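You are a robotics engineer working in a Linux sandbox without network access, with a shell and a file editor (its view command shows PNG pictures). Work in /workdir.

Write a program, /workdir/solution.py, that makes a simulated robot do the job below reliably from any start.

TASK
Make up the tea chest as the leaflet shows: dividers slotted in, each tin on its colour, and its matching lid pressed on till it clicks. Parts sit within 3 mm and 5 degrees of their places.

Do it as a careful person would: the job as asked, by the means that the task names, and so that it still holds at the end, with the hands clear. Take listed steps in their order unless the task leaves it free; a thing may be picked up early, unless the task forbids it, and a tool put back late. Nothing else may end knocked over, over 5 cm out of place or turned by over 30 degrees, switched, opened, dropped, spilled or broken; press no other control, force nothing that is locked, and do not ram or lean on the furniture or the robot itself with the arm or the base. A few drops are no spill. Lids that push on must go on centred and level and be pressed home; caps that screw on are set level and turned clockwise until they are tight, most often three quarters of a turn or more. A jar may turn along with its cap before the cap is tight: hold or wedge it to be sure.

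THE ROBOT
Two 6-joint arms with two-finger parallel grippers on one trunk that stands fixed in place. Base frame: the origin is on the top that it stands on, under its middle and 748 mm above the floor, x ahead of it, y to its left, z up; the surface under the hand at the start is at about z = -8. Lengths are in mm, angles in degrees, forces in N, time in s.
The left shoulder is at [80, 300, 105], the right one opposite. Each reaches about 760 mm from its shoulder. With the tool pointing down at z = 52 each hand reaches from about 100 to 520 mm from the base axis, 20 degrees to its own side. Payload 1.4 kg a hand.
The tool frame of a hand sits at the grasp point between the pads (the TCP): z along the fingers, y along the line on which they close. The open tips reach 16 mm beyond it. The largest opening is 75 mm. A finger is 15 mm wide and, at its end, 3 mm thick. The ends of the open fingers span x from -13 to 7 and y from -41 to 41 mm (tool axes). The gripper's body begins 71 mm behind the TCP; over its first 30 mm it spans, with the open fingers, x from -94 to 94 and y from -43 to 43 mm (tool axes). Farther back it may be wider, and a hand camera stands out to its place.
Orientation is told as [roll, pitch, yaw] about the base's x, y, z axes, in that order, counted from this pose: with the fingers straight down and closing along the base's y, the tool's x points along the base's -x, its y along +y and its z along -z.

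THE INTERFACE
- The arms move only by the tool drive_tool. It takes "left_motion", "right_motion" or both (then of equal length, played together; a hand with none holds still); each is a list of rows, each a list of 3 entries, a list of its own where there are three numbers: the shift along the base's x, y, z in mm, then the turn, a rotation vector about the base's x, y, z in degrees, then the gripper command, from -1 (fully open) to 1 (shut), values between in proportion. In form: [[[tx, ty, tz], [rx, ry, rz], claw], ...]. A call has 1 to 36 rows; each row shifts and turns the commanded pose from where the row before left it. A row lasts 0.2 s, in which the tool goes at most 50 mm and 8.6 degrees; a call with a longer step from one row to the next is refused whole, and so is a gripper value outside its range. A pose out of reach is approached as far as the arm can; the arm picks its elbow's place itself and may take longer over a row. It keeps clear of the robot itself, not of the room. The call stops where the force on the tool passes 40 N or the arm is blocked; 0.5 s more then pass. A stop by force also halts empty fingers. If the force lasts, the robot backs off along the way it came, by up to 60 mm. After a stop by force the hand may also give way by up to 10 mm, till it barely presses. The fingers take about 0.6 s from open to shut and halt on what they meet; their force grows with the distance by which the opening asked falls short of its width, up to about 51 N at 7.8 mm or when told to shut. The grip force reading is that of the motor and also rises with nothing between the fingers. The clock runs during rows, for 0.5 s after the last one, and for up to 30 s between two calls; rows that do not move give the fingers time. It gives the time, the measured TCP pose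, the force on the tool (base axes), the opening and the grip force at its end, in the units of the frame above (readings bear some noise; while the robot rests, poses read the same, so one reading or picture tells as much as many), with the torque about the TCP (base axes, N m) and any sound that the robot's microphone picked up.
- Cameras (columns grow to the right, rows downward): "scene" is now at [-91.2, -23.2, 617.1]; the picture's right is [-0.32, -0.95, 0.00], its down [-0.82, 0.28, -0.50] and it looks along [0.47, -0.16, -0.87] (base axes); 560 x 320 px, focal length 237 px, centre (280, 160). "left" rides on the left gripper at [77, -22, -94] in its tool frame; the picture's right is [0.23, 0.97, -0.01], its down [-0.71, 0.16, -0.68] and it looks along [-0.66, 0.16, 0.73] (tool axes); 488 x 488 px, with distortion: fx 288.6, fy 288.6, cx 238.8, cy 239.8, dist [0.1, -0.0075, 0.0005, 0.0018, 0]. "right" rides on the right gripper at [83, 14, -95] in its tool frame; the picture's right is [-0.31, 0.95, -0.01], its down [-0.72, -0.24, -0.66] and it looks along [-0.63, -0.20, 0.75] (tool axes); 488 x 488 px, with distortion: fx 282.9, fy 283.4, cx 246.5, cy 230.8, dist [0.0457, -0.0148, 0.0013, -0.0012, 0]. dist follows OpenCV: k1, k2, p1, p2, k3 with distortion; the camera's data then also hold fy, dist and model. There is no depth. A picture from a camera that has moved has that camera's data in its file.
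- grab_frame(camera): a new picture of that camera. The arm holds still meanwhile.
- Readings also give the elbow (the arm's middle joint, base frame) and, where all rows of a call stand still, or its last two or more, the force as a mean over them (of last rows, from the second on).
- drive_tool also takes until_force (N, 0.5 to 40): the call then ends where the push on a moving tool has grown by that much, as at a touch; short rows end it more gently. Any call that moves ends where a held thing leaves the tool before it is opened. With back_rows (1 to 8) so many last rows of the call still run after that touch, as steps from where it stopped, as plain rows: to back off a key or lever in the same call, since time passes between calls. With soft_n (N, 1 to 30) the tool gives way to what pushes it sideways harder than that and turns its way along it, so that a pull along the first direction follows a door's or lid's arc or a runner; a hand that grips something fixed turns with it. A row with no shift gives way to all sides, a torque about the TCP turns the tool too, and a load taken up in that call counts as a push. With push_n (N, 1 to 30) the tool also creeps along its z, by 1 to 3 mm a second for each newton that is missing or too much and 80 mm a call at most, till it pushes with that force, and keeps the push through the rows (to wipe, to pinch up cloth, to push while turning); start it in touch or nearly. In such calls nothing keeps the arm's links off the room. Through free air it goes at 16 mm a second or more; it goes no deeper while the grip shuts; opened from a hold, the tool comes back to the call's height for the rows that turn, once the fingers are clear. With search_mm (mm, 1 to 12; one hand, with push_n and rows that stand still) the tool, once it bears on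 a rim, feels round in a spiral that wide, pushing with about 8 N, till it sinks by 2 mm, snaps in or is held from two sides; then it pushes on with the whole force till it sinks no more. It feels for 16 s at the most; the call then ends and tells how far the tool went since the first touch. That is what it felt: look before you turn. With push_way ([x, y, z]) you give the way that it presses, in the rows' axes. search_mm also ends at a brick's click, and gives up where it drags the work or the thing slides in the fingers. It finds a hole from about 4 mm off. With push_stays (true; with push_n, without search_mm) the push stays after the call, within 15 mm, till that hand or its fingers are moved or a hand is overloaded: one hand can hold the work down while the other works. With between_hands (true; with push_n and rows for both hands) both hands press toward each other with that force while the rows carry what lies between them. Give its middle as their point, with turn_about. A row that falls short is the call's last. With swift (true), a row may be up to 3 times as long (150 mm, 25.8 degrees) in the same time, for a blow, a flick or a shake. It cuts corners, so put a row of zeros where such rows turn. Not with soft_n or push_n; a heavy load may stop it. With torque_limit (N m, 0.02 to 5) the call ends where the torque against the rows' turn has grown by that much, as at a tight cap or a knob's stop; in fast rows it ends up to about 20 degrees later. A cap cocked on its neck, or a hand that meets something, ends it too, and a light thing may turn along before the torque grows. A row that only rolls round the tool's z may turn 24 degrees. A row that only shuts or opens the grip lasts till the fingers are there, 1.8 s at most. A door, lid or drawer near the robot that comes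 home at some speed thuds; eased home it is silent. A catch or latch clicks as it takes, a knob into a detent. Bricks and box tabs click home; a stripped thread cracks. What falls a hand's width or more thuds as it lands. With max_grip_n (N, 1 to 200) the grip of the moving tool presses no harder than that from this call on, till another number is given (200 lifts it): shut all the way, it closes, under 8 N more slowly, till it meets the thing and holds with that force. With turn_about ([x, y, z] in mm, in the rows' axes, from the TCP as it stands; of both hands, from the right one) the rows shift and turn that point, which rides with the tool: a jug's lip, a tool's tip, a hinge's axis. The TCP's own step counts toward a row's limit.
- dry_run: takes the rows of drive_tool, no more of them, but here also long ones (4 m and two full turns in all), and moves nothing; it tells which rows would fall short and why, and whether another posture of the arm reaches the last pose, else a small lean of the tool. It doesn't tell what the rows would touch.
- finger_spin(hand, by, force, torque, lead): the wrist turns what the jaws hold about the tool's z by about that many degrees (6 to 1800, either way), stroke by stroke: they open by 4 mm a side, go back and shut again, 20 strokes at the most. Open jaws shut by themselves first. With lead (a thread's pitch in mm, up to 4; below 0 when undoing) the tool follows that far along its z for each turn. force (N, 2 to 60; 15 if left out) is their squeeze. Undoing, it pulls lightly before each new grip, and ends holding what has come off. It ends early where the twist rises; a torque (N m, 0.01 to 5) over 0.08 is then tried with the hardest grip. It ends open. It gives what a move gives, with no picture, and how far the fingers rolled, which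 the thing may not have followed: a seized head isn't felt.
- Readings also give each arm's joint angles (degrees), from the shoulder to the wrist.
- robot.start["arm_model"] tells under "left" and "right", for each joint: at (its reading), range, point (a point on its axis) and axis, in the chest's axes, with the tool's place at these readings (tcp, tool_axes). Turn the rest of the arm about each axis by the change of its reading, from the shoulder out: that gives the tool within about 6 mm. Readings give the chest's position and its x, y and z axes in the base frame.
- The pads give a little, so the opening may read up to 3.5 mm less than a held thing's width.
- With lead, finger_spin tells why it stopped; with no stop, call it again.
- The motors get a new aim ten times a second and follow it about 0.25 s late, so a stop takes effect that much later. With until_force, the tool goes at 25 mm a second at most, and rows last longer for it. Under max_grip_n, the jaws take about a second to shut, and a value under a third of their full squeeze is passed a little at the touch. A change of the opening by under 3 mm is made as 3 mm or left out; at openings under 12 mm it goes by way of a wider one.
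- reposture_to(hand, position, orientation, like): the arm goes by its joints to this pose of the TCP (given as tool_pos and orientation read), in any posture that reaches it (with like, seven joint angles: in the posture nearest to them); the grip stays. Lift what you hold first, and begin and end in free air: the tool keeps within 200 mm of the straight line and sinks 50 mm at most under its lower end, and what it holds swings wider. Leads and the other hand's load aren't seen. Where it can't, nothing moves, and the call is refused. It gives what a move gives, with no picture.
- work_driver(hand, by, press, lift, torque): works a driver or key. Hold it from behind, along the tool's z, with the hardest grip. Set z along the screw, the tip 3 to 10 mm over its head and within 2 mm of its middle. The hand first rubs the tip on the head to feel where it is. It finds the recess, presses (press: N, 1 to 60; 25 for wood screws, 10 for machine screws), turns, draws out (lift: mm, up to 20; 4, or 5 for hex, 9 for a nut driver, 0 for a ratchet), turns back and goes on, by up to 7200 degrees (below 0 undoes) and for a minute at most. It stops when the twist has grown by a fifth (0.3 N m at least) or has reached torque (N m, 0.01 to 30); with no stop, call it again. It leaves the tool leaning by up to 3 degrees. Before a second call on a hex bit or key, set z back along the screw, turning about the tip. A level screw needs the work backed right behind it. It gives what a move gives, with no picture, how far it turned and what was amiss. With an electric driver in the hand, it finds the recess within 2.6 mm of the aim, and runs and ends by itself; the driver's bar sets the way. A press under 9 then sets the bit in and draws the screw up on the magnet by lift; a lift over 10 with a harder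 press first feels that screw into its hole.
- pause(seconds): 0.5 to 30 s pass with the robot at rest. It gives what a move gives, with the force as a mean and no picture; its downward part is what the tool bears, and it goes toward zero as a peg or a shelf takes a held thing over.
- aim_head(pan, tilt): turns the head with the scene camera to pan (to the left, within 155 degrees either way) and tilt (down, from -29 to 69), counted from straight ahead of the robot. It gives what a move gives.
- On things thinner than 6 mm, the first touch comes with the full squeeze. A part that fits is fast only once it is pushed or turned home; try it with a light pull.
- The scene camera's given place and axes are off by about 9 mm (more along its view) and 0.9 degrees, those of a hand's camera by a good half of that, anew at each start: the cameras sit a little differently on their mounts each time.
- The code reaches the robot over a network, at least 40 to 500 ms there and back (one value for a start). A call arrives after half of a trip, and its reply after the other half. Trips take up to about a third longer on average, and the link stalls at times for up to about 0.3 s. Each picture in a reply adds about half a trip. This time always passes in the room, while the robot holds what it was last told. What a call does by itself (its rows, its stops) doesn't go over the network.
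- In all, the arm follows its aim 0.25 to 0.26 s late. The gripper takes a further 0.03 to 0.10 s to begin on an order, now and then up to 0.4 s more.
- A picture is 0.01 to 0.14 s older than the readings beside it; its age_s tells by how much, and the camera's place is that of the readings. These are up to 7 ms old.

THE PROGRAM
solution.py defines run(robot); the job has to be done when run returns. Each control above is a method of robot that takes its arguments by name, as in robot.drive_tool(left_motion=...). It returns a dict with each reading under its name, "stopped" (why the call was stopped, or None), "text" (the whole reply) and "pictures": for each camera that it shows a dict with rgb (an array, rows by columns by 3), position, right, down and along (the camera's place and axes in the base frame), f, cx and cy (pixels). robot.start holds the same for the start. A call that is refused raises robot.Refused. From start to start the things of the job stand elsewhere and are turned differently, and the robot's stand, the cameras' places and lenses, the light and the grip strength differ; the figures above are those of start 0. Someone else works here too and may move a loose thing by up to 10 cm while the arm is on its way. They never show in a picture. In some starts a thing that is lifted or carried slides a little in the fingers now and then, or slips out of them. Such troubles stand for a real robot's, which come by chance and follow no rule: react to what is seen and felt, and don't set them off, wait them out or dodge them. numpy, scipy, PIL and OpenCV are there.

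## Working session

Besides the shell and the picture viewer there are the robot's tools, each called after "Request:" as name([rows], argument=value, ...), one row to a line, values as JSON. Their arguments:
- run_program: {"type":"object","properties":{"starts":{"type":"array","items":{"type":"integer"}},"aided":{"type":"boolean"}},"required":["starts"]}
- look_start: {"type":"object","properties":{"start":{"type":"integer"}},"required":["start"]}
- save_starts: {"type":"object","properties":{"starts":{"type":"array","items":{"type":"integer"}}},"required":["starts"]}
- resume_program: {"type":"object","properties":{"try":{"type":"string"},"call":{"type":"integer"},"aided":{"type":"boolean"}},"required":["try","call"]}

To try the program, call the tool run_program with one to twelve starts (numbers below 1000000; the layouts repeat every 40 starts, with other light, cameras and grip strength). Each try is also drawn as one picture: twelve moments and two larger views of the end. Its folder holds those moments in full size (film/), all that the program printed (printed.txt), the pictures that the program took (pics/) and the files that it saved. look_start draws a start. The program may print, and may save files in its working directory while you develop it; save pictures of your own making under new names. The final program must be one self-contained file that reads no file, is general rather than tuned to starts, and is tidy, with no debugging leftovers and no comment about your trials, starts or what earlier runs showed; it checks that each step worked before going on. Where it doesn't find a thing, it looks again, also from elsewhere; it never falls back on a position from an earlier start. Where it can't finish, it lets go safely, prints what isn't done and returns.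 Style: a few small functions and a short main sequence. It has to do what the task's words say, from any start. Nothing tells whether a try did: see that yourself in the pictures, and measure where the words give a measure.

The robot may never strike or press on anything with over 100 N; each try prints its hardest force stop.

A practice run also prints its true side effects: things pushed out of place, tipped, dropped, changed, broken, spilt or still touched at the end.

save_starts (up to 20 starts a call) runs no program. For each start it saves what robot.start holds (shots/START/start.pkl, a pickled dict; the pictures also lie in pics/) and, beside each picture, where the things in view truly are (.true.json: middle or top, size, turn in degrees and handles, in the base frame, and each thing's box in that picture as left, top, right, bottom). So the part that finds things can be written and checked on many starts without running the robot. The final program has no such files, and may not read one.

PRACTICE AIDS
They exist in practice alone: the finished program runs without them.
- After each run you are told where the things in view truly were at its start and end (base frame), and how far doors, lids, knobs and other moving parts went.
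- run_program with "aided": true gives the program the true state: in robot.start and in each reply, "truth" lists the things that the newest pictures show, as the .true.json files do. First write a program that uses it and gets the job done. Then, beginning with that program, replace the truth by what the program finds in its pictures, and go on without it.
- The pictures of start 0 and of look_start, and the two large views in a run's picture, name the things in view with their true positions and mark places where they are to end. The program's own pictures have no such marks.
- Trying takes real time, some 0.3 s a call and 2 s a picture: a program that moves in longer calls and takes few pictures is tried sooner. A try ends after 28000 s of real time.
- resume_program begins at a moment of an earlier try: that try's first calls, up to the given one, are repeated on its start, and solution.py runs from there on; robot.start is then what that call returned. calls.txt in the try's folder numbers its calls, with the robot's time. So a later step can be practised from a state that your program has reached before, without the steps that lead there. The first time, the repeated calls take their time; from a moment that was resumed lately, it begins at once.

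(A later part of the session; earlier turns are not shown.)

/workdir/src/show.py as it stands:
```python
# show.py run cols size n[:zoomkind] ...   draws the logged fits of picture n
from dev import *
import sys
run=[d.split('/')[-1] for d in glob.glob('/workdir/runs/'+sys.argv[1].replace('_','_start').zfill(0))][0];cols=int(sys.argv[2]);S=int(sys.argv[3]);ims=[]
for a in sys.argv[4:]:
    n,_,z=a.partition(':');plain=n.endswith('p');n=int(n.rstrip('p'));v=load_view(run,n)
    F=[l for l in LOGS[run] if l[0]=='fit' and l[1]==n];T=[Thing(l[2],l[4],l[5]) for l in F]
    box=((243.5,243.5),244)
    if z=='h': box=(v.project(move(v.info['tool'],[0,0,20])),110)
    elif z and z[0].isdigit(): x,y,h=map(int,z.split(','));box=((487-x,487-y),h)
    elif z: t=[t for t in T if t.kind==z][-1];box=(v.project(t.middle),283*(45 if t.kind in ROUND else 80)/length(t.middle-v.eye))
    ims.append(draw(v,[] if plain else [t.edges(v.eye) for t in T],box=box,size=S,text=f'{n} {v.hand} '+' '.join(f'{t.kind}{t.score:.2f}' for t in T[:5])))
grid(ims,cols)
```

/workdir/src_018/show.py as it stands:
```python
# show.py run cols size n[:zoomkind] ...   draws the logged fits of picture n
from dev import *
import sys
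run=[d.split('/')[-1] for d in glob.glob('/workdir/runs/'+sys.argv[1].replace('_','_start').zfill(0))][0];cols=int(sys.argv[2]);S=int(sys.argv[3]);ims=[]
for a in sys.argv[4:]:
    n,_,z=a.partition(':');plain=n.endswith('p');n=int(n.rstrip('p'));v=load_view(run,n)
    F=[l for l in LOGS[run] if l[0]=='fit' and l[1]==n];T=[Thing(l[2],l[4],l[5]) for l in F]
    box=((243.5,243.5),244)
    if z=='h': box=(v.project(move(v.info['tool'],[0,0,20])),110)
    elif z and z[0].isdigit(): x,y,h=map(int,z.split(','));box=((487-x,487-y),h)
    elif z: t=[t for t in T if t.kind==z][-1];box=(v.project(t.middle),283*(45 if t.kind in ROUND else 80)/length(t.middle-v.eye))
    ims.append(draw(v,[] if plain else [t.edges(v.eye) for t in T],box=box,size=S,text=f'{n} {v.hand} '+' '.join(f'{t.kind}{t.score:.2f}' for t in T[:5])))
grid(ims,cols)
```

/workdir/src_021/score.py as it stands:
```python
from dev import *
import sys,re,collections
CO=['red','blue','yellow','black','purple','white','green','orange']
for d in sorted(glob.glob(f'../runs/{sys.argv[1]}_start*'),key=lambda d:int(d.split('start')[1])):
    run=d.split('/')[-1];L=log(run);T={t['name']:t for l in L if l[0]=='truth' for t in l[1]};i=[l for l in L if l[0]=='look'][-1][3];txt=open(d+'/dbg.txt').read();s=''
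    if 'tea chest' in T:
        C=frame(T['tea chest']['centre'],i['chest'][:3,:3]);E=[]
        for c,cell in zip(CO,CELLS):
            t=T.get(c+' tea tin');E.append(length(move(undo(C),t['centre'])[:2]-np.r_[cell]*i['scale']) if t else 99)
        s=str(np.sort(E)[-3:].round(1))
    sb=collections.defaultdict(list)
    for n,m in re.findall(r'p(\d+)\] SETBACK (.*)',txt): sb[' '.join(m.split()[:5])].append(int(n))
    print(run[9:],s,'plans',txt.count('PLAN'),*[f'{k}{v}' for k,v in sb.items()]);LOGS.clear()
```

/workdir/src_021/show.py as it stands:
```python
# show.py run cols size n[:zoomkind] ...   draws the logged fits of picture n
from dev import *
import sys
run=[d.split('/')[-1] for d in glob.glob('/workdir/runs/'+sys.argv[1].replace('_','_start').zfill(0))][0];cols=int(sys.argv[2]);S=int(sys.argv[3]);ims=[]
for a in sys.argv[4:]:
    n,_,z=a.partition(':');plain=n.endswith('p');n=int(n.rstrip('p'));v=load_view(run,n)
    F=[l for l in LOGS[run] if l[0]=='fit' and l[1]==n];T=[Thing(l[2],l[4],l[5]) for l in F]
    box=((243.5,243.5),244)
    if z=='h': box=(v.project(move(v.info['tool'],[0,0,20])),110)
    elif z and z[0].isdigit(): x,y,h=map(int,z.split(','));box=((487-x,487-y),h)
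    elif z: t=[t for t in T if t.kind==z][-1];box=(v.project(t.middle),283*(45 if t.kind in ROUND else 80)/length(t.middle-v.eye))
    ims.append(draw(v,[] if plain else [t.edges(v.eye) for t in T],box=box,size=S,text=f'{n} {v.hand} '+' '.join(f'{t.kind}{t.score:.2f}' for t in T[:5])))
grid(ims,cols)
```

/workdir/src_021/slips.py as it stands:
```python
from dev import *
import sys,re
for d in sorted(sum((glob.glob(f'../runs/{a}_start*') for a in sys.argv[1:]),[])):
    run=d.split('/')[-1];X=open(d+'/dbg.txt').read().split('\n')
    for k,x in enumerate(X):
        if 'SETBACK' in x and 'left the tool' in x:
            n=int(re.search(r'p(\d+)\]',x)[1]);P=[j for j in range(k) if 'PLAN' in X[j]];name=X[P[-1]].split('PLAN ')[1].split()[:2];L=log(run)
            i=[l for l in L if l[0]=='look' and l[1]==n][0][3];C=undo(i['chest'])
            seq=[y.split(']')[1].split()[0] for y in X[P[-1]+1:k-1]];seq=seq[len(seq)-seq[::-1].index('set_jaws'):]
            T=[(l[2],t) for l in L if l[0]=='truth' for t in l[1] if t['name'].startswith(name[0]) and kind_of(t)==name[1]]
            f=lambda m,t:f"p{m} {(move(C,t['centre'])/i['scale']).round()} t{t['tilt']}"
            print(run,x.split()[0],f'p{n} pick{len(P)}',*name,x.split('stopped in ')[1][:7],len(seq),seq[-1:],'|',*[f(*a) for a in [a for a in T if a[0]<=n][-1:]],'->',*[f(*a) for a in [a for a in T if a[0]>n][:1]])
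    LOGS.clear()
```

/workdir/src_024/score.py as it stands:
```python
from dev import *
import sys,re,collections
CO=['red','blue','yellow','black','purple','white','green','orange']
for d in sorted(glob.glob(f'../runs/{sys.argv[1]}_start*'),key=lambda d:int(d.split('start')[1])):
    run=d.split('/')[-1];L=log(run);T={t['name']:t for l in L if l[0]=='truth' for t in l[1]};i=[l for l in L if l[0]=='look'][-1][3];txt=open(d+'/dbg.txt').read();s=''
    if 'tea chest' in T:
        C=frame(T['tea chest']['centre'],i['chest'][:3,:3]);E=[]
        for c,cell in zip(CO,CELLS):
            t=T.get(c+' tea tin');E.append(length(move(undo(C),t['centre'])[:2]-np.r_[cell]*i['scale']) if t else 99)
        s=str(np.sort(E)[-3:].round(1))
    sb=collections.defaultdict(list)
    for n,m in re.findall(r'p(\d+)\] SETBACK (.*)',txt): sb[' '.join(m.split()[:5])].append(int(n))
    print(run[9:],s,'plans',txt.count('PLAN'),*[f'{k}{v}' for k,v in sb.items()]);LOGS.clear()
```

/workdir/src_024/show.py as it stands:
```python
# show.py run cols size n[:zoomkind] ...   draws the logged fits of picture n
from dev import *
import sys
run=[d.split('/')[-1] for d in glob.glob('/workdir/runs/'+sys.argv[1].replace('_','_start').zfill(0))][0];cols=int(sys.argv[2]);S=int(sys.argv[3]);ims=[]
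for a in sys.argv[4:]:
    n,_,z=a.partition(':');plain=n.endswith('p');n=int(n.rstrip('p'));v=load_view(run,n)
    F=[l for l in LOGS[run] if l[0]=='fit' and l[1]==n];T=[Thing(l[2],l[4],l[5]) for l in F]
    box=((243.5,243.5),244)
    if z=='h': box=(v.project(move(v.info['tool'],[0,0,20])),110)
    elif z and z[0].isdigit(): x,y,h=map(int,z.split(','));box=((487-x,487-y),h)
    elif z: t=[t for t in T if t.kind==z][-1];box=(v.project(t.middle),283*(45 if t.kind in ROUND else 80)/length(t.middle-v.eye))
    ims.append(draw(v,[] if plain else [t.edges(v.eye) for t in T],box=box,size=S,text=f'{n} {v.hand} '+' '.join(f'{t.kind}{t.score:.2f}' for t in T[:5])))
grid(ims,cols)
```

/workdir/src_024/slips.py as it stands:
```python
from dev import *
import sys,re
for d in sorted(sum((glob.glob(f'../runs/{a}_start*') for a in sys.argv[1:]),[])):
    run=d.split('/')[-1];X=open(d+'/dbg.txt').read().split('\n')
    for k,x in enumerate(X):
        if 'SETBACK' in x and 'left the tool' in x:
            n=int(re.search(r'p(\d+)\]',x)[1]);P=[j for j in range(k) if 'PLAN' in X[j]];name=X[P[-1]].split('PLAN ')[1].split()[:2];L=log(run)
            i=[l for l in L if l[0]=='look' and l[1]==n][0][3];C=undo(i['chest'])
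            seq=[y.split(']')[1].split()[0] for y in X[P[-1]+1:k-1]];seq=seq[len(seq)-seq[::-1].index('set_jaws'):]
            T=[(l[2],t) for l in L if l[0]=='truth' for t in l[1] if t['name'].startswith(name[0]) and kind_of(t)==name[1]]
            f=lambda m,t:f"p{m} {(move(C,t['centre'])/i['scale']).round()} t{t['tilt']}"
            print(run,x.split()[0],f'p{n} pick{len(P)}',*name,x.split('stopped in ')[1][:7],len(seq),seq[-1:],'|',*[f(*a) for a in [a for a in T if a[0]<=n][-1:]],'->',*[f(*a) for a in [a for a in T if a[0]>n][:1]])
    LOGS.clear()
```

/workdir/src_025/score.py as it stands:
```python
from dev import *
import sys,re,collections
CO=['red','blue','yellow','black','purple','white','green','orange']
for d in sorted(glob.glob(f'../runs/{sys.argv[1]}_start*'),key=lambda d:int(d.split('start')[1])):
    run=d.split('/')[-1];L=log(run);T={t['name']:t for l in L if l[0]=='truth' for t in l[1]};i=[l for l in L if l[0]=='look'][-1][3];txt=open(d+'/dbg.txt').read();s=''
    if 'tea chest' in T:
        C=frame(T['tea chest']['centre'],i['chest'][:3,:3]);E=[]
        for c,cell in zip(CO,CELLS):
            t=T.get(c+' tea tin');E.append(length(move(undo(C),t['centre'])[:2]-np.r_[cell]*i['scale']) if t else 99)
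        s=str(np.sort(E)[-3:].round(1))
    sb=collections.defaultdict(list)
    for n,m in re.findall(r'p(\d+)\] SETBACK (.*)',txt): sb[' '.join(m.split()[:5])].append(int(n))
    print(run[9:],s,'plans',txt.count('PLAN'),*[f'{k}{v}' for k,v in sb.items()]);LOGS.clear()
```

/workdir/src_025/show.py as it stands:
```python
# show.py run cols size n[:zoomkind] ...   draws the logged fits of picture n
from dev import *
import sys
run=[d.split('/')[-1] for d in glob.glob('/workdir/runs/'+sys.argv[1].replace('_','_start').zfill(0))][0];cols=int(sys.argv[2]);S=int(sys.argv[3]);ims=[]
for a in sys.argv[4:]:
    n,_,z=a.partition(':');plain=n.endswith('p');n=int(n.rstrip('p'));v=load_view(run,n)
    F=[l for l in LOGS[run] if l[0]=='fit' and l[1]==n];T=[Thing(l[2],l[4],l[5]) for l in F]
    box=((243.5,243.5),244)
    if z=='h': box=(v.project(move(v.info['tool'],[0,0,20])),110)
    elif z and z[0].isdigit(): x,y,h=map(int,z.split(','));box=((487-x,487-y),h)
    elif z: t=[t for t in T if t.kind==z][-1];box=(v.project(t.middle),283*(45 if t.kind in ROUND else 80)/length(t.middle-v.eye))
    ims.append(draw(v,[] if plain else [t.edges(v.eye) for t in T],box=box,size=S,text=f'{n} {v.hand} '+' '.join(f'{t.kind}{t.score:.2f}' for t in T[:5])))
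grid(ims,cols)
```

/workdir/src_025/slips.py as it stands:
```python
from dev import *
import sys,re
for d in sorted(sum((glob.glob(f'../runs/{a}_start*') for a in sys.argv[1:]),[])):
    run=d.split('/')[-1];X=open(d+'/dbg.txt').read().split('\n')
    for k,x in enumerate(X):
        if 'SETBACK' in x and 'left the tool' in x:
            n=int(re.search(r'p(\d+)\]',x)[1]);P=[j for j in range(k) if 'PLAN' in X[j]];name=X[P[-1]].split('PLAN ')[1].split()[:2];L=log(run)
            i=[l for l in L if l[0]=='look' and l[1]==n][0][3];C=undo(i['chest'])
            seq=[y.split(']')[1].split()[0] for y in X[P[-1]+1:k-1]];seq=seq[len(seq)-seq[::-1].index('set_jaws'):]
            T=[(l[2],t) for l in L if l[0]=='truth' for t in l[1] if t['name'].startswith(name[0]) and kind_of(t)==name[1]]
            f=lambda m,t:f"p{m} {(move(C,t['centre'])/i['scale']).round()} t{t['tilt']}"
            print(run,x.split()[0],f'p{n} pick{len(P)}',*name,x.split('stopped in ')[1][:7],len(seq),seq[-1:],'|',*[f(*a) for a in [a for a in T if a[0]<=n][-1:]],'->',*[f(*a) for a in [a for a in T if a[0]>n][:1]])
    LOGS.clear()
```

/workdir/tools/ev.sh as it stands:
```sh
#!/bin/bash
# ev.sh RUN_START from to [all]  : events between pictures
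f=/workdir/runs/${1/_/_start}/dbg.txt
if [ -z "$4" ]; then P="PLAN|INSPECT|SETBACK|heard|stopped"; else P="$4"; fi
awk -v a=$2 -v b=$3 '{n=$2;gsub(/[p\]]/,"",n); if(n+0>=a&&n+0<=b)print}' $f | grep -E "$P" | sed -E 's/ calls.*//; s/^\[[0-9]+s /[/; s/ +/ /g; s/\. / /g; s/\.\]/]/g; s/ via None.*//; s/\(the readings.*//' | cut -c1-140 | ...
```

Request:
run_program(starts=[46,71,58,73,41,44,47,48,69,54,59,52], aided=true)

```text
start 46: the program ran to its end; ended at 2352 s after 1199 calls; force stops 0; side effects: none; picture: runs/027_start46/film.png
truly, at the start (base frame, mm): long divider middle [275.0, 52.0, 23.0], turned 94.0 degrees; short divider middle [216.0, 186.0, 23.0], turned 94.0 degrees; short divider middle [227.0, 48.0, 23.0], turned 94.0 degrees; short divider middle [254.0, -88.0, 23.0], turned 94.0 degrees; black tea tin middle [458.0, 386.0, 32.0], turned -83.0 degrees; yellow tea tin middle [293.0, 323.0, 32.0], turned 173.0 degrees; blue tea tin middle [285.0, 231.0, 32.0], turned 153.0 degrees; orange tea tin middle [444.0, 264.0, 32.0], turned 41.0 degrees; green tea tin middle [329.0, 452.0, 22.0], turned 15.0 degrees; white tea tin middle [354.0, 298.0, 32.0], turned -12.0 degrees; black tin lid middle [331.0, -377.0, -1.0], turned -175.0 degrees; yellow tin lid middle [466.0, -286.0, 10.0], turned 42.0 degrees; blue tin lid middle [339.0, -263.0, 10.0], turned -141.0 degrees; red tin lid middle [299.0, -178.0, 10.0], turned 158.0 degrees; orange tin lid middle [482.0, -372.0, -1.0], turned -123.0 degrees; green tin lid middle [192.0, -80.0, 10.0], turned -163.0 degrees
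truly, at the end (base frame, mm): long divider middle [390.0, 61.0, 28.0], turned 95.0 degrees; short divider middle [385.0, 118.0, 28.0], turned -175.0 degrees; short divider middle [390.0, 61.0, 28.0], turned 4.0 degrees; short divider middle [395.0, 4.0, 28.0], turned 5.0 degrees; black tea tin middle [412.0, 148.0, 38.0], turned -134.0 degrees; yellow tea tin middle [416.0, 92.0, 38.0], turned 118.0 degrees; blue tea tin middle [421.0, 34.0, 38.0], turned 79.0 degrees; orange tea tin middle [355.0, 144.0, 38.0], turned 5.0 degrees; green tea tin middle [359.0, 88.0, 38.0], turned -48.0 degrees; white tea tin middle [364.0, 29.0, 38.0], turned -70.0 degrees; purple tea tin middle [369.0, -27.0, 38.0], turned -170.0 degrees; black tin lid middle [412.0, 148.0, 64.0], turned -65.0 degrees; yellow tin lid middle [416.0, 92.0, 64.0], turned 91.0 degrees; blue tin lid middle [421.0, 34.0, 64.0], turned -98.0 degrees; red tin lid middle [424.0, -23.0, 64.0], turned 162.0 degrees; orange tin lid middle [355.0, 144.0, 64.0], turned -30.0 degrees
Not done: []
calls 1199 pics 256 real 2807 cpu 322 clock 2351.9 setbacks 2

start 71: the program ran to its end; ended at 2344 s after 1153 calls; force stops 0; side effects: none; picture: runs/027_start71/film.png
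truly, at the start (base frame, mm): long divider middle [262.0, 114.0, 28.0], turned 103.0 degrees; short divider middle [186.0, 238.0, 28.0], turned 103.0 degrees; short divider middle [216.0, 104.0, 28.0], turned 103.0 degrees; short divider middle [246.0, -31.0, 28.0], turned 103.0 degrees; black tea tin middle [252.0, 260.0, 37.0], turned 155.0 degrees; yellow tea tin middle [378.0, 415.0, 37.0], turned 69.0 degrees; red tea tin middle [208.0, 520.0, 27.0], turned -93.0 degrees; green tea tin middle [169.0, 457.0, 37.0], turned -152.0 degrees; white tea tin middle [335.0, 345.0, 37.0], turned 154.0 degrees; black tin lid middle [287.0, -358.0, 4.0], turned 60.0 degrees; yellow tin lid middle [323.0, -189.0, 15.0], turned -139.0 degrees; blue tin lid middle [531.0, -213.0, 12.0], turned -62.0 degrees; red tin lid middle [542.0, -105.0, 13.0], turned -50.0 degrees; orange tin lid middle [433.0, -257.0, 4.0], turned 35.0 degrees; green tin lid middle [486.0, -43.0, 15.0], turned -177.0 degrees; white tin lid middle [383.0, -79.0, 15.0], turned 155.0 degrees
truly, at the end (base frame, mm): long divider middle [374.0, 140.0, 33.0], turned 103.0 degrees; short divider middle [362.0, 195.0, 33.0], turned -167.0 degrees; short divider middle [374.0, 140.0, 33.0], turned -167.0 degrees; short divider middle [387.0, 84.0, 33.0], turned -167.0 degrees; black tea tin middle [384.0, 230.0, 43.0], turned 140.0 degrees; yellow tea tin middle [397.0, 173.0, 43.0], turned 15.0 degrees; blue tea tin middle [408.0, 118.0, 43.0], turned -145.0 degrees; red tea tin middle [420.0, 63.0, 43.0], turned -169.0 degrees; orange tea tin middle [329.0, 217.0, 43.0], turned -7.0 degrees; green tea tin middle [340.0, 161.0, 43.0], turned 125.0 degrees; white tea tin middle [354.0, 105.0, 43.0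], turned 107.0 degrees; purple tea tin middle [366.0, 51.0, 43.0], turned -155.0 degrees; black tin lid middle [384.0, 230.0, 69.0], turned -173.0 degrees; yellow tin lid middle [397.0, 173.0, 69.0], turned -59.0 degrees; blue tin lid middle [408.0, 118.0, 69.0], turned 51.0 degrees; red tin lid middle [420.0, 63.0, 69.0], turned -40.0 degrees
Not done: []
calls 1153 pics 250 real 2772 cpu 259 clock 2344.2 setbacks 1

start 58: the program ran to its end; ended at 2440 s after 1182 calls; force stops 0; side effects: none; picture: runs/027_start58/film.png
truly, at the start (base frame, mm): long divider middle [304.0, 90.0, 21.0], turned 93.0 degrees; short divider middle [249.0, 227.0, 21.0], turned 93.0 degrees; short divider middle [256.0, 88.0, 21.0], turned -87.0 degrees; short divider middle [263.0, -52.0, 21.0], turned 93.0 degrees; black tea tin middle [362.0, 355.0, 31.0], turned 148.0 degrees; yellow tea tin middle [360.0, 267.0, 31.0], turned -103.0 degrees; blue tea tin middle [448.0, 273.0, 31.0], turned -163.0 degrees; red tea tin middle [324.0, 518.0, 12.0], turned -178.0 degrees; orange tea tin middle [211.0, 400.0, 31.0], turned 164.0 degrees; green tea tin middle [143.0, 330.0, 12.0], turned 97.0 degrees; white tea tin middle [449.0, 379.0, 31.0], turned 52.0 degrees; purple tea tin middle [463.0, 501.0, 24.0], turned 82.0 degrees; black tin lid middle [470.0, -210.0, 8.0], turned -142.0 degrees; yellow tin lid middle [367.0, -139.0, 8.0], turned 116.0 degrees; blue tin lid middle [293.0, -351.0, -3.0], turned 85.0 degrees; red tin lid middle [510.0, -163.0, 8.0], turned -111.0 degrees
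truly, at the end (base frame, mm): long divider middle [420.0, 96.0, 27.0], turned 93.0 degrees; short divider middle [417.0, 154.0, 27.0], turned -177.0 degrees; short divider middle [420.0, 96.0, 27.0], turned 3.0 degrees; short divider middle [423.0, 38.0, 27.0], turned -177.0 degrees; black tea tin middle [443.0, 184.0, 36.0], turned 106.0 degrees; yellow tea tin middle [446.0, 126.0, 36.0], turned -140.0 degrees; blue tea tin middle [450.0, 69.0, 36.0], turned 168.0 degrees; red tea tin middle [452.0, 10.0, 36.0], turned 155.0 degrees; orange tea tin middle [386.0, 181.0, 36.0], turned 83.0 degrees; green tea tin middle [390.0, 123.0, 36.0], turned -131.0 degrees; white tea tin middle [393.0, 66.0, 36.0], turned 1.0 degrees; purple tea tin middle [396.0, 8.0, 36.0], turned -22.0 degrees; black tin lid middle [443.0, 184.0, 63.0], turned -20.0 degrees; yellow tin lid middle [446.0, 126.0, 63.0], turned 143.0 degrees; blue tin lid middle [450.0, 69.0, 63.0], turned -148.0 degrees; red tin lid middle [452.0, 10.0, 63.0], turned -86.0 degrees
Not done: []
calls 1182 pics 262 real 2898 cpu 421 clock 2439.8 setbacks 2

start 73: the program ran to its end; ended at 1897 s after 973 calls; force stops 0; side effects: none; picture: runs/027_start73/film.png
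truly, at the start (base frame, mm): long divider middle [281.0, -36.0, 23.0], turned 76.0 degrees; short divider middle [267.0, 109.0, 23.0], turned 76.0 degrees; short divider middle [235.0, -25.0, 23.0], turned 76.0 degrees; short divider middle [203.0, -159.0, 23.0], turned 76.0 degrees; black tea tin middle [369.0, 201.0, 33.0], turned 121.0 degrees; yellow tea tin middle [322.0, 367.0, 22.0], turned -35.0 degrees; blue tea tin middle [270.0, 250.0, 33.0], turned 34.0 degrees; red tea tin middle [478.0, 325.0, 22.0], turned 26.0 degrees; orange tea tin middle [380.0, 306.0, 33.0], turned 80.0 degrees; green tea tin middle [542.0, 149.0, 33.0], turned -38.0 degrees; white tea tin middle [461.0, 245.0, 33.0], turned -32.0 degrees; purple tea tin middle [573.0, 268.0, 33.0], turned -91.0 degrees; black tin lid middle [348.0, -264.0, 10.0], turned 47.0 degrees; blue tin lid middle [322.0, -363.0, 10.0], turned -11.0 degrees; red tin lid middle [249.0, -238.0, 10.0], turned 28.0 degrees; orange tin lid middle [227.0, -339.0, 10.0], turned -170.0 degrees
truly, at the end (base frame, mm): long divider middle [392.0, -64.0, 29.0], turned 76.0 degrees; short divider middle [406.0, -8.0, 29.0], turned 166.0 degrees; short divider middle [393.0, -63.0, 29.0], turned -14.0 degrees; short divider middle [379.0, -119.0, 29.0], turned -14.0 degrees; black tea tin middle [440.0, 14.0, 38.0], turned 95.0 degrees; yellow tea tin middle [428.0, -42.0, 38.0], turned -103.0 degrees; blue tea tin middle [414.0, -97.0, 38.0], turned 15.0 degrees; red tea tin middle [400.0, -153.0, 38.0], turned -102.0 degrees; orange tea tin middle [385.0, 27.0, 38.0], turned 29.0 degrees; green tea tin middle [371.0, -29.0, 38.0], turned -87.0 degrees; white tea tin middle [358.0, -84.0, 38.0], turned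 -80.0 degrees; purple tea tin middle [346.0, -140.0, 38.0], turned -142.0 degrees; black tin lid middle [440.0, 14.0, 65.0], turned 85.0 degrees; blue tin lid middle [414.0, -97.0, 65.0], turned 31.0 degrees
Not done: []
calls 973 pics 212 real 2377 cpu 111 clock 1896.9 setbacks 0

start 41: the program ran to its end; ended at 1701 s after 982 calls; force stops 0; side effects: none; picture: runs/027_start41/film.png
truly, at the start (base frame, mm): long divider middle [252.0, 116.0, 29.0], turned 89.0 degrees; short divider middle [185.0, 262.0, 29.0], turned -62.0 degrees; short divider middle [189.0, 127.0, 29.0], turned 92.0 degrees; short divider middle [193.0, -9.0, 29.0], turned 92.0 degrees; black tea tin middle [304.0, 327.0, 38.0], turned 104.0 degrees; red tea tin middle [109.0, 487.0, 28.0], turned 167.0 degrees; orange tea tin middle [247.0, 306.0, 38.0], turned -26.0 degrees; green tea tin middle [376.0, 371.0, 38.0], turned 137.0 degrees; white tea tin middle [321.0, 466.0, 38.0], turned 58.0 degrees; purple tea tin middle [393.0, 536.0, 28.0], turned -44.0 degrees; black tin lid middle [344.0, -98.0, 16.0], turned 71.0 degrees; yellow tin lid middle [419.0, -122.0, 16.0], turned 163.0 degrees; blue tin lid middle [173.0, -284.0, 6.0], turned -79.0 degrees; red tin lid middle [271.0, -78.0, 16.0], turned 173.0 degrees; orange tin lid middle [258.0, -275.0, 6.0], turned -3.0 degrees; green tin lid middle [145.0, -139.0, 14.0], turned 53.0 degrees
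truly, at the end (base frame, mm): long divider middle [349.0, 131.0, 35.0], turned 92.0 degrees; short divider middle [347.0, 188.0, 35.0], turned -178.0 degrees; short divider middle [348.0, 131.0, 35.0], turned -178.0 degrees; short divider middle [350.0, 75.0, 35.0], turned -178.0 degrees; black tea tin middle [375.0, 216.0, 44.0], turned 97.0 degrees; yellow tea tin middle [376.0, 160.0, 44.0], turned 34.0 degrees; blue tea tin middle [377.0, 104.0, 44.0], turned 38.0 degrees; orange tea tin middle [319.0, 215.0, 44.0], turned -79.0 degrees; green tea tin middle [321.0, 158.0, 44.0], turned 80.0 degrees; white tea tin middle [322.0, 102.0, 44.0], turned -20.0 degrees; purple tea tin middle [323.0, 47.0, 44.0], turned -123.0 degrees; black tin lid middle [375.0, 216.0, 70.0], turned 98.0 degrees; yellow tin lid middle [376.0, 160.0, 70.0], turned -136.0 degrees; blue tin lid middle [377.0, 104.0, 70.0], turned -33.0 degrees; orange tin lid middle [319.0, 215.0, 70.0], turned -17.0 degrees; green tin lid middle [321.0, 158.0, 70.0], turned 103.0 degrees
Not done: []
calls 982 pics 217 real 2188 cpu 146 clock 1701.2 setbacks 2

start 44: the program ran to its end; ended at 1946 s after 1157 calls; force stops 0; side effects: none; picture: runs/027_start44/film.png
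truly, at the start (base frame, mm): long divider middle [312.0, 45.0, 26.0], turned 83.0 degrees; short divider middle [281.0, 186.0, 26.0], turned 83.0 degrees; short divider middle [265.0, 50.0, 26.0], turned 83.0 degrees; short divider middle [268.0, -70.0, 26.0], turned 88.0 degrees; black tea tin middle [298.0, 389.0, 35.0], turned 152.0 degrees; yellow tea tin middle [274.0, 297.0, 35.0], turned 97.0 degrees; blue tea tin middle [448.0, 216.0, 35.0], turned 24.0 degrees; red tea tin middle [180.0, 151.0, 17.0], turned -91.0 degrees; orange tea tin middle [366.0, 265.0, 35.0], turned 15.0 degrees; green tea tin middle [533.0, 365.0, 35.0], turned 107.0 degrees; white tea tin middle [505.0, 247.0, 35.0], turned 1.0 degrees; purple tea tin middle [460.0, 436.0, 25.0], turned -115.0 degrees; black tin lid middle [327.0, -289.0, 13.0], turned 164.0 degrees; yellow tin lid middle [245.0, -176.0, 13.0], turned 155.0 degrees; red tin lid middle [424.0, -174.0, 13.0], turned 63.0 degrees; orange tin lid middle [397.0, -302.0, 13.0], turned -19.0 degrees
truly, at the end (base frame, mm): long divider middle [425.0, 32.0, 32.0], turned 83.0 degrees; short divider middle [431.0, 88.0, 32.0], turned 173.0 degrees; short divider middle [425.0, 32.0, 32.0], turned 174.0 degrees; short divider middle [419.0, -24.0, 32.0], turned -7.0 degrees; black tea tin middle [463.0, 114.0, 41.0], turned 92.0 degrees; yellow tea tin middle [457.0, 56.0, 41.0], turned 57.0 degrees; blue tea tin middle [450.0, 1.0, 41.0], turned -19.0 degrees; red tea tin middle [443.0, -55.0, 41.0], turned 45.0 degrees; orange tea tin middle [408.0, 120.0, 41.0], turned -29.0 degrees; green tea tin middle [400.0, 63.0, 41.0], turned 46.0 degrees; white tea tin middle [394.0, 7.0, 41.0], turned -51.0 degrees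; purple tea tin middle [387.0, -50.0, 41.0], turned -174.0 degrees; black tin lid middle [463.0, 114.0, 67.0], turned -78.0 degrees; yellow tin lid middle [457.0, 56.0, 67.0], turned -177.0 degrees; blue tin lid middle [450.0, 1.0, 67.0], turned 115.0 degrees; red tin lid middle [443.0, -55.0, 67.0], turned 83.0 degrees
Not done: []
calls 1157 pics 224 real 2483 cpu 140 clock 1946.2 setbacks 1

start 47: the program ran to its end; ended at 1904 s after 1060 calls; force stops 0; side effects: none; picture: runs/027_start47/film.png
truly, at the start (base frame, mm): long divider middle [317.0, 239.0, 25.0], turned 75.0 degrees; short divider middle [307.0, 382.0, 25.0], turned 75.0 degrees; short divider middle [272.0, 251.0, 25.0], turned 75.0 degrees; short divider middle [237.0, 119.0, 25.0], turned 75.0 degrees; black tea tin middle [399.0, 457.0, 35.0], turned -5.0 degrees; yellow tea tin middle [588.0, 520.0, 35.0], turned -21.0 degrees; blue tea tin middle [283.0, 455.0, 35.0], turned -107.0 degrees; red tea tin middle [289.0, 589.0, 24.0], turned -135.0 degrees; orange tea tin middle [538.0, 365.0, 35.0], turned 52.0 degrees; green tea tin middle [453.0, 630.0, 16.0], turned -18.0 degrees; white tea tin middle [544.0, 419.0, 35.0], turned -180.0 degrees; purple tea tin middle [529.0, 556.0, 35.0], turned 156.0 degrees; black tin lid middle [399.0, -202.0, 2.0], turned -111.0 degrees; yellow tin lid middle [351.0, -25.0, 12.0], turned -164.0 degrees; blue tin lid middle [279.0, -6.0, 12.0], turned 36.0 degrees; red tin lid middle [291.0, -115.0, 12.0], turned -162.0 degrees
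truly, at the end (base frame, mm): long divider middle [426.0, 209.0, 31.0], turned 75.0 degrees; short divider middle [441.0, 264.0, 31.0], turned -15.0 degrees; short divider middle [426.0, 210.0, 31.0], turned -14.0 degrees; black tea tin middle [476.0, 284.0, 40.0], turned 0.0 degrees; yellow tea tin middle [462.0, 229.0, 40.0], turned -105.0 degrees; blue tea tin middle [447.0, 174.0, 40.0], turned 165.0 degrees; orange tea tin middle [422.0, 298.0, 40.0], turned 73.0 degrees; green tea tin middle [406.0, 244.0, 40.0], turned -138.0 degrees; white tea tin middle [392.0, 189.0, 40.0], turned 91.0 degrees; black tin lid middle [476.0, 284.0, 66.0], turned -75.0 degrees; yellow tin lid middle [462.0, 229.0, 66.0], turned -128.0 degrees; blue tin lid middle [447.0, 174.0, 66.0], turned 72.0 degrees; orange tin lid middle [422.0, 298.0, 66.0], turned -179.0 degrees; green tin lid middle [406.0, 244.0, 66.0], turned -20.0 degrees; white tin lid middle [392.0, 189.0, 66.0], turned -108.0 degrees; tea chest work board middle [377.0, 223.0, 7.0], turned -105.0 degrees
Not done: []
calls 1060 pics 232 real 2410 cpu 160 clock 1904.4 setbacks 0

start 48: the program ran to its end; ended at 1636 s after 977 calls; force stops 0; side effects: none; picture: runs/027_start48/film.png
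truly, at the start (base frame, mm): long divider middle [263.0, 28.0, 28.0], turned 94.0 degrees; short divider middle [207.0, 161.0, 28.0], turned 94.0 degrees; short divider middle [216.0, 25.0, 28.0], turned 94.0 degrees; short divider middle [226.0, -112.0, 28.0], turned 94.0 degrees; black tea tin middle [313.0, 233.0, 37.0], turned -166.0 degrees; yellow tea tin middle [457.0, 445.0, 27.0], turned -88.0 degrees; blue tea tin middle [214.0, 276.0, 37.0], turned 106.0 degrees; red tea tin middle [403.0, 223.0, 37.0], turned 55.0 degrees; orange tea tin middle [287.0, 301.0, 37.0], turned -33.0 degrees; green tea tin middle [135.0, 216.0, 32.0], turned 104.0 degrees; white tea tin middle [409.0, 381.0, 37.0], turned -87.0 degrees; black tin lid middle [467.0, -316.0, 15.0], turned 136.0 degrees; yellow tin lid middle [350.0, -267.0, 15.0], turned -152.0 degrees; blue tin lid middle [401.0, -123.0, 15.0], turned 155.0 degrees; red tin lid middle [469.0, -160.0, 15.0], turned -107.0 degrees; orange tin lid middle [289.0, -155.0, 15.0], turned -40.0 degrees
truly, at the end (base frame, mm): long divider middle [376.0, 36.0, 33.0], turned 94.0 degrees; short divider middle [372.0, 93.0, 33.0], turned -176.0 degrees; short divider middle [377.0, 36.0, 33.0], turned -176.0 degrees; short divider middle [381.0, -20.0, 33.0], turned 4.0 degrees; black tea tin middle [398.0, 122.0, 43.0], turned 176.0 degrees; yellow tea tin middle [402.0, 66.0, 43.0], turned -148.0 degrees; blue tea tin middle [407.0, 10.0, 43.0], turned 40.0 degrees; orange tea tin middle [342.0, 120.0, 43.0], turned -73.0 degrees; green tea tin middle [346.0, 61.0, 43.0], turned -52.0 degrees; white tea tin middle [350.0, 5.0, 43.0], turned -142.0 degrees; purple tea tin middle [354.0, -50.0, 43.0], turned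 -50.0 degrees; black tin lid middle [398.0, 122.0, 69.0], turned 157.0 degrees; yellow tin lid middle [402.0, 66.0, 69.0], turned -114.0 degrees; blue tin lid middle [407.0, 10.0, 69.0], turned 135.0 degrees; orange tin lid middle [342.0, 120.0, 69.0], turned -17.0 degrees; green tin lid middle [346.0, 61.0, 69.0], turned -91.0 degrees
Not done: []
calls 977 pics 211 real 2064 cpu 117 clock 1636.3 setbacks 0

start 69: the program ran to its end; ended at 1855 s after 1032 calls; force stops 0; side effects: none; picture: runs/027_start69/film.png
truly, at the start (base frame, mm): long divider middle [286.0, 128.0, 29.0], turned 97.0 degrees; short divider middle [218.0, 263.0, 29.0], turned 97.0 degrees; short divider middle [237.0, 121.0, 29.0], turned 97.0 degrees; short divider middle [255.0, -20.0, 29.0], turned 97.0 degrees; black tea tin middle [467.0, 484.0, 39.0], turned -105.0 degrees; yellow tea tin middle [266.0, 465.0, 39.0], turned 173.0 degrees; blue tea tin middle [179.0, 270.0, 39.0], turned -99.0 degrees; red tea tin middle [244.0, 386.0, 39.0], turned 31.0 degrees; orange tea tin middle [389.0, 392.0, 39.0], turned 153.0 degrees; green tea tin middle [370.0, 549.0, 28.0], turned -68.0 degrees; white tea tin middle [355.0, 450.0, 39.0], turned -135.0 degrees; purple tea tin middle [163.0, 362.0, 39.0], turned -44.0 degrees; black tin lid middle [372.0, -265.0, 11.0], turned 177.0 degrees; yellow tin lid middle [341.0, -173.0, 16.0], turned 90.0 degrees; blue tin lid middle [256.0, -144.0, 16.0], turned -37.0 degrees; red tin lid middle [444.0, -32.0, 16.0], turned 178.0 degrees
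truly, at the end (base frame, mm): long divider middle [403.0, 143.0, 35.0], turned 97.0 degrees; short divider middle [396.0, 202.0, 35.0], turned -172.0 degrees; short divider middle [403.0, 143.0, 35.0], turned -172.0 degrees; short divider middle [411.0, 84.0, 35.0], turned -172.0 degrees; black tea tin middle [421.0, 235.0, 45.0], turned -161.0 degrees; yellow tea tin middle [429.0, 176.0, 45.0], turned 101.0 degrees; blue tea tin middle [437.0, 117.0, 45.0], turned -162.0 degrees; red tea tin middle [445.0, 59.0, 45.0], turned -44.0 degrees; orange tea tin middle [363.0, 227.0, 45.0], turned 103.0 degrees; green tea tin middle [372.0, 168.0, 45.0], turned -140.0 degrees; white tea tin middle [377.0, 110.0, 45.0], turned 166.0 degrees; purple tea tin middle [386.0, 51.0, 45.0], turned 99.0 degrees; black tin lid middle [421.0, 235.0, 72.0], turned 27.0 degrees; yellow tin lid middle [429.0, 176.0, 72.0], turned 134.0 degrees; blue tin lid middle [437.0, 117.0, 72.0], turned 5.0 degrees; red tin lid middle [445.0, 59.0, 72.0], turned 175.0 degrees
Not done: ['black lid']
calls 1032 pics 236 real 2276 cpu 132 clock 1854.8 setbacks 7

start 54: the program ran to its end; ended at 1865 s after 1061 calls; force stops 0; side effects: none; picture: runs/027_start54/film.png
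truly, at the start (base frame, mm): long divider middle [295.0, 152.0, 25.0], turned 90.0 degrees; short divider middle [270.0, 323.0, 25.0], turned 81.0 degrees; short divider middle [247.0, 183.0, 25.0], turned 81.0 degrees; short divider middle [222.0, 26.0, 25.0], turned 81.0 degrees; black tea tin middle [282.0, 511.0, 35.0], turned 107.0 degrees; yellow tea tin middle [440.0, 428.0, 35.0], turned -62.0 degrees; blue tea tin middle [379.0, 397.0, 35.0], turned 32.0 degrees; red tea tin middle [280.0, 428.0, 35.0], turned 120.0 degrees; orange tea tin middle [526.0, 386.0, 35.0], turned 72.0 degrees; green tea tin middle [565.0, 477.0, 35.0], turned -119.0 degrees; white tea tin middle [490.0, 502.0, 35.0], turned -73.0 degrees; purple tea tin middle [407.0, 537.0, 35.0], turned 46.0 degrees; black tin lid middle [224.0, -255.0, 1.0], turned -94.0 degrees; yellow tin lid middle [450.0, -115.0, 12.0], turned -85.0 degrees; blue tin lid middle [148.0, -204.0, 7.0], turned -128.0 degrees; red tin lid middle [257.0, -173.0, 12.0], turned 157.0 degrees
truly, at the end (base frame, mm): long divider middle [412.0, 157.0, 31.0], turned 81.0 degrees; short divider middle [422.0, 215.0, 31.0], turned -9.0 degrees; short divider middle [412.0, 157.0, 31.0], turned 171.0 degrees; short divider middle [403.0, 99.0, 31.0], turned 171.0 degrees; black tea tin middle [456.0, 239.0, 41.0], turned 19.0 degrees; yellow tea tin middle [446.0, 181.0, 41.0], turned -134.0 degrees; blue tea tin middle [438.0, 123.0, 41.0], turned -43.0 degrees; red tea tin middle [429.0, 65.0, 41.0], turned 36.0 degrees; orange tea tin middle [398.0, 248.0, 41.0], turned 12.0 degrees; green tea tin middle [388.0, 190.0, 41.0], turned 164.0 degrees; white tea tin middle [380.0, 131.0, 41.0], turned -159.0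 degrees; black tin lid middle [456.0, 239.0, 68.0], turned -23.0 degrees; yellow tin lid middle [446.0, 181.0, 68.0], turned -49.0 degrees; blue tin lid middle [438.0, 123.0, 68.0], turned -73.0 degrees; red tin lid middle [429.0, 65.0, 68.0], turned 166.0 degrees; orange tin lid middle [398.0, 248.0, 68.0], turned -6.0 degrees
Not done: []
calls 1061 pics 222 real 2386 cpu 131 clock 1865.3 setbacks 2

start 59: the program ran to its end; ended at 1835 s after 1035 calls; force stops 0; side effects: none; picture: runs/027_start59/film.png
truly, at the start (base frame, mm): long divider middle [354.0, 195.0, 26.0], turned 59.0 degrees; short divider middle [387.0, 345.0, 26.0], turned 59.0 degrees; short divider middle [311.0, 221.0, 26.0], turned 59.0 degrees; short divider middle [236.0, 97.0, 26.0], turned 59.0 degrees; black tea tin middle [496.0, 539.0, 36.0], turned -121.0 degrees; yellow tea tin middle [673.0, 431.0, 36.0], turned -29.0 degrees; blue tea tin middle [403.0, 427.0, 36.0], turned 112.0 degrees; red tea tin middle [737.0, 406.0, 36.0], turned 107.0 degrees; orange tea tin middle [505.0, 313.0, 36.0], turned -93.0 degrees; green tea tin middle [577.0, 253.0, 36.0], turned -168.0 degrees; white tea tin middle [623.0, 341.0, 36.0], turned -95.0 degrees; purple tea tin middle [687.0, 330.0, 36.0], turned -125.0 degrees; black tin lid middle [277.0, 3.0, 12.0], turned -46.0 degrees; yellow tin lid middle [142.0, -125.0, 12.0], turned -30.0 degrees; blue tin lid middle [268.0, -267.0, 1.0], turned -19.0 degrees; red tin lid middle [335.0, -146.0, 12.0], turned -21.0 degrees
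truly, at the end (base frame, mm): long divider middle [457.0, 132.0, 32.0], turned -121.0 degrees; short divider middle [488.0, 183.0, 32.0], turned -31.0 degrees; short divider middle [457.0, 132.0, 32.0], turned -31.0 degrees; short divider middle [426.0, 81.0, 32.0], turned 149.0 degrees; black tea tin middle [529.0, 193.0, 42.0], turned -136.0 degrees; yellow tea tin middle [498.0, 141.0, 42.0], turned -30.0 degrees; blue tea tin middle [467.0, 89.0, 42.0], turned 70.0 degrees; orange tea tin middle [479.0, 223.0, 42.0], turned -74.0 degrees; green tea tin middle [447.0, 172.0, 42.0], turned -149.0 degrees; white tea tin middle [416.0, 121.0, 42.0], turned -179.0 degrees; black tin lid middle [529.0, 193.0, 70.0], turned -8.0 degrees; yellow tin lid middle [498.0, 141.0, 70.0], turned -9.0 degrees; blue tin lid middle [467.0, 89.0, 70.0], turned 36.0 degrees; orange tin lid middle [479.0, 223.0, 70.0], turned 76.0 degrees; green tin lid middle [447.0, 172.0, 70.0], turned 148.0 degrees; white tin lid middle [416.0, 121.0, 70.0], turned 140.0 degrees
Not done: []
calls 1035 pics 225 real 2361 cpu 157 clock 1835.0 setbacks 4

start 52: the program ran to its end; ended at 1897 s after 1071 calls; force stops 0; side effects: none; picture: runs/027_start52/film.png
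truly, at the start (base frame, mm): long divider middle [302.0, 106.0, 26.0], turned -107.0 degrees; short divider middle [251.0, 240.0, 26.0], turned 88.0 degrees; short divider middle [246.0, 96.0, 26.0], turned 88.0 degrees; short divider middle [240.0, -48.0, 26.0], turned 88.0 degrees; black tea tin middle [311.0, 272.0, 36.0], turned 162.0 degrees; yellow tea tin middle [456.0, 522.0, 17.0], turned 177.0 degrees; red tea tin middle [555.0, 494.0, 25.0], turned 32.0 degrees; orange tea tin middle [375.0, 281.0, 36.0], turned 62.0 degrees; green tea tin middle [481.0, 265.0, 36.0], turned -148.0 degrees; white tea tin middle [537.0, 404.0, 36.0], turned 54.0 degrees; purple tea tin middle [294.0, 509.0, 30.0], turned 24.0 degrees; black tin lid middle [417.0, -378.0, 2.0], turned -61.0 degrees; yellow tin lid middle [309.0, -150.0, 13.0], turned -58.0 degrees; blue tin lid middle [481.0, -165.0, 13.0], turned 65.0 degrees; red tin lid middle [202.0, -203.0, 13.0], turned 89.0 degrees; orange tin lid middle [209.0, -324.0, 2.0], turned 7.0 degrees
truly, at the end (base frame, mm): long divider middle [415.0, 90.0, 32.0], turned -92.0 degrees; short divider middle [419.0, 149.0, 32.0], turned 178.0 degrees; short divider middle [415.0, 90.0, 32.0], turned 178.0 degrees; black tea tin middle [449.0, 178.0, 42.0], turned 131.0 degrees; yellow tea tin middle [447.0, 117.0, 42.0], turned -61.0 degrees; blue tea tin middle [445.0, 58.0, 42.0], turned -85.0 degrees; orange tea tin middle [391.0, 180.0, 42.0], turned 19.0 degrees; green tea tin middle [387.0, 121.0, 42.0], turned 171.0 degrees; white tea tin middle [385.0, 61.0, 42.0], turned -24.0 degrees; black tin lid middle [449.0, 178.0, 70.0], turned 95.0 degrees; yellow tin lid middle [447.0, 117.0, 70.0], turned -21.0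 degrees; blue tin lid middle [445.0, 58.0, 70.0], turned 91.0 degrees; orange tin lid middle [391.0, 180.0, 70.0], turned -161.0 degrees; green tin lid middle [387.0, 121.0, 70.0], turned -64.0 degrees; white tin lid middle [385.0, 61.0, 70.0], turned -61.0 degrees
Not done: []
calls 1071 pics 225 real 2387 cpu 132 clock 1896.5 setbacks 0
```

```bash
cd /workdir/src; export OMP_NUM_THREADS=1; python score.py 027; python slips.py 027; ../tools/ev.sh 027_69 0 400 | grep -B1 -A1 -E 'SETBACK|black lid' | cut -c1-170 | head -50
```

```text
41 [0.9 0.9 0.9] plans 26 there is no room for[46, 187]
44 [1.1 1.2 1.7] plans 23 it is no longer where[128]
46 [1.1 1.2 1.3] plans 24 stopped in row 7 (left[45] stopped in row 6 (left[92]
47 [0.9 1.3 1.9] plans 23
48 [1.4 1.6 1.8] plans 21
52 [0.9 1.8 1.8] plans 25
54 [1.6 1.7 2.3] plans 25 it is no longer where[74, 217]
58 [1.4 1.7 2.1] plans 26 it has not been found[132, 140]
59 [1.3 1.6 1.7] plans 29 it is no longer where[71, 73] there is no room for[75, 96]
69 [0.6 1.3 1.6] plans 29 it is no longer where[164, 167, 170, 223, 226, 229, 232]
71 [1.3 1.3 1.9] plans 25 there is no room for[65]
73 [1.3 1.5 1.6] plans 21
027_start46 [468s p45 pick1 long divider row 7 ( 0 [] | ->
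027_start46 [894s p92 pick7 blue tin row 6 ( 0 [] | p92 [-85. 177.  20.] t0 -> p93 [-82. 176.  20.] t0
[p149] INSPECT yellow lid [ 0.57 0.42 -0 ] ln0.0 s0.85 clicked
[p150] PLAN black lid black lid [ 379 -271 10] ln14 s0.76 right tilt 6 x 0 via black lid [130 4 6] ln0 s0.76 0.8s
[p153] PLAN black lid black lid [129 3 6] ln0 s0.68 m1.6 left tilt 6 x 0
[p160] call 683 drive_tool ['heard: snap']
[p162] INSPECT black lid [ 2.35 0.43 -3.78] ln0.5 s0.83 clicked
[p162] PLAN black lid black lid [427 238 69] ln1 s0.83 m1.0 left tilt 12 x 0
[p164] SETBACK it is no longer where it was
[p165] INSPECT black lid [ 2.34 0.49 -3.78] ln0.6 s0.85 clicked
[p165] PLAN black lid black lid [427 239 69] ln1 s0.85 left tilt 12 x 0
[p167] SETBACK it is no longer where it was
[p168] INSPECT black lid [ 2.27 0.46 -3.68] ln0.5 s0.83 clicked
[p168] PLAN black lid black lid [426 239 69] ln0 s0.83 left tilt 12 x 0
[p170] SETBACK it is no longer where it was
[p171] INSPECT black lid [-0.68 0.93 -0 ] ln0.0 s0.69 clicked
[p171] PLAN purple lid purple lid [350 -91 18] ln1 s0.87 left tilt 12 x 0
--
[p220] INSPECT yellow lid [ 0.6 0.35 -0 ] ln0.0 s0.84 clicked
[p221] INSPECT black lid [ 2.26 0.42 -3.63] ln0.5 s0.83 clicked
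[p221] PLAN black lid black lid [426 238 69] ln1 s0.83 left tilt 12 x 0
[p223] SETBACK it is no longer where it was
[p224] INSPECT black lid [ 2.4 0.51 -3.86] ln0.7 s0.84 clicked
[p224] PLAN black lid black lid [427 239 69] ln1 s0.84 left tilt 12 x 0
[p226] SETBACK it is no longer where it was
[p227] INSPECT black lid [ 2.26 0.44 -3.68] ln0.5 s0.83 clicked
[p227] PLAN black lid black lid [426 238 69] ln1 s0.83 left tilt 12 x 0
[p229] SETBACK it is no longer where it was
[p230] INSPECT black lid [ 2.55 0.49 -3.94] ln0.6 s0.85 clicked
[p230] PLAN black lid black lid [427 239 68] ln1 s0.85 left tilt 12 x 0
[p232] SETBACK it is no longer where it was
[p233] INSPECT purple lid [ 0.29 0.41 -0 ] ln0.0 s0.76 clicked
```

```bash
cd /workdir/src; export OMP_NUM_THREADS=1; grep -A9 'def second_opinion' s*.py | cut -d- -f2- ; grep -A8 'def upright_fit' s*.py | cut -d- -f2-; for r in 41 59 71 58 46 54; do echo == $r; ../tools/ev.sh 027_$r 0 400 | grep -B1 -A1 -E 'SETBACK' | cut -c1-150; done; python show.py 027_69 4 300 162:lid 164:lid 171:lid 220:lid
```

```text
s4_find.py:def second_opinion(view, thing, found, doubt, screens, margin=0.07):
    """What was found, unless a fit of the thing within this wider doubt matches clearly better."""
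    if found.score < 0.9 - margin:
        other = thing.fitted(view, doubt, screens, 6)
        if other.score > found.score + margin:
            return other
    return found


def resting_fit(view, thing, shift, screens=(), may_lean=True):
s4_find.py:def upright_fit(view, thing, shift, screens):
    """Fits a level part whose height is known. Its apparent size is not trusted, since blur changes it."""
    ray = unit(thing.at(HEIGHT[thing.kind] * UP) - view.eye)
    found = thing.fitted(view, np.c_[doubt_of(np.array([shift, shift, 0.03]), 0.03), np.r_[shift * ray, 0, 0, 0]], screens)
    return found.posed(frame(ray * (thing.pose - found.pose)[2, 3] / ray[2]) @ found.pose)


def lengthwise(view, expected, found, spread):
    """A divider that is seen end-on, slid along itself till its top shows steps in colour at its ends and notches alone."""
== 41
[p46] PLAN short divider short [185 261 32] ln0 s0.81 left tilt 12 x -23
[p46] SETBACK there is no room for the hand
[p46] PLAN short divider short [185 261 32] ln0 s0.81 left tilt -25 x -23 via short [120 593 22] ln0 s0.81 0.3s
--
[p186] PLAN green lid green lid [ 143 -144 11] ln11 s0.66 m1.5 left tilt 6 x 0
[p187] SETBACK there is no room for the hand
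[p187] PLAN green lid green lid [ 144 -141 18] ln20 s0.76 m1.4 left tilt -15 x 0
== 59
[p70] PLAN yellow tin yellow tin [674 432 37] ln0 s0.85 left tilt 38 x 0
[p71] SETBACK it is no longer where it was
[p72] PLAN yellow tin yellow tin [673 431 37] ln0 s0.84 left tilt 38 x 0
[p73] SETBACK it is no longer where it was
[p74] PLAN yellow tin yellow tin [676 431 38] ln0 s0.83 left tilt 38 x 0
[p75] SETBACK there is no room for the hand
[p75] PLAN yellow tin yellow tin [680 446 45] ln2 s0.83 left tilt 45 x 0 via yellow tin [288 524 27] ln0 s0.83 0.6s
--
[p95] PLAN purple tin purple tin [687 329 38] ln1 s0.83 m2.6 left tilt 38 x 0
[p96] SETBACK there is no room for the hand
[p96] PLAN purple tin purple tin [698 345 45] ln1 s0.83 m2.1 left tilt 45 x 0 via purple tin [288 524 27] ln0 s0.83 m2.1 0.6s
== 71
[p65] PLAN short divider short [180 242 31] ln0 s0.76 left tilt 12 x -23
[p65] SETBACK there is no room for the hand
[p65] PLAN short divider short [180 242 31] ln0 s0.76 left tilt -7 x -23
== 58
[p124] INSPECT white tin [ 0.2 0.36 -0 ] ln0.0 s0.80 
[p132] SETBACK it has not been found
[p140] SETBACK it has not been found
[p148] PLAN green tin green tin [154 331 13] ln89 s0.62 left tilt 122 x 0 via green tin [236 543 13] ln90 s0.62 1.6s
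== 46
[p45] call 133 drive_tool ['stopped in row 7 (left hand): the held thing left the tool; the commanded pose is now the measured one']
[p45] SETBACK stopped in row 7 (left hand): the held thing left the tool; the commanded pose is now the measured one
[p53] PLAN long divider long [268 52 27] ln0 s0.67 right tilt 12 x -29
--
[p92] call 353 drive_tool ['stopped in row 6 (left hand): the held thing left the tool; the commanded pose is now the measured one']
[p92] SETBACK stopped in row 6 (left hand): the held thing left the tool; the commanded pose is now the measured one
[p100] PLAN blue tin blue tin [281 230 34] ln0 s0.84 left tilt 12 x 0
== 54
[p72] PLAN yellow tin yellow tin [435 433 34] ln0 s0.82 left tilt 12 x 0
[p74] SETBACK it is no longer where it was
[p74] PLAN yellow tin yellow tin [397 477 37] ln1 s0.80 m1.6 left tilt 12 x 0
--
[p215] PLAN black lid black lid [453 241 66] ln2 s0.67 m1.3 left tilt 12 x 0
[p217] SETBACK it is no longer where it was
[p218] INSPECT black lid [ 0.03 -0.23 -0 ] ln0.0 s0.57 clicked
```

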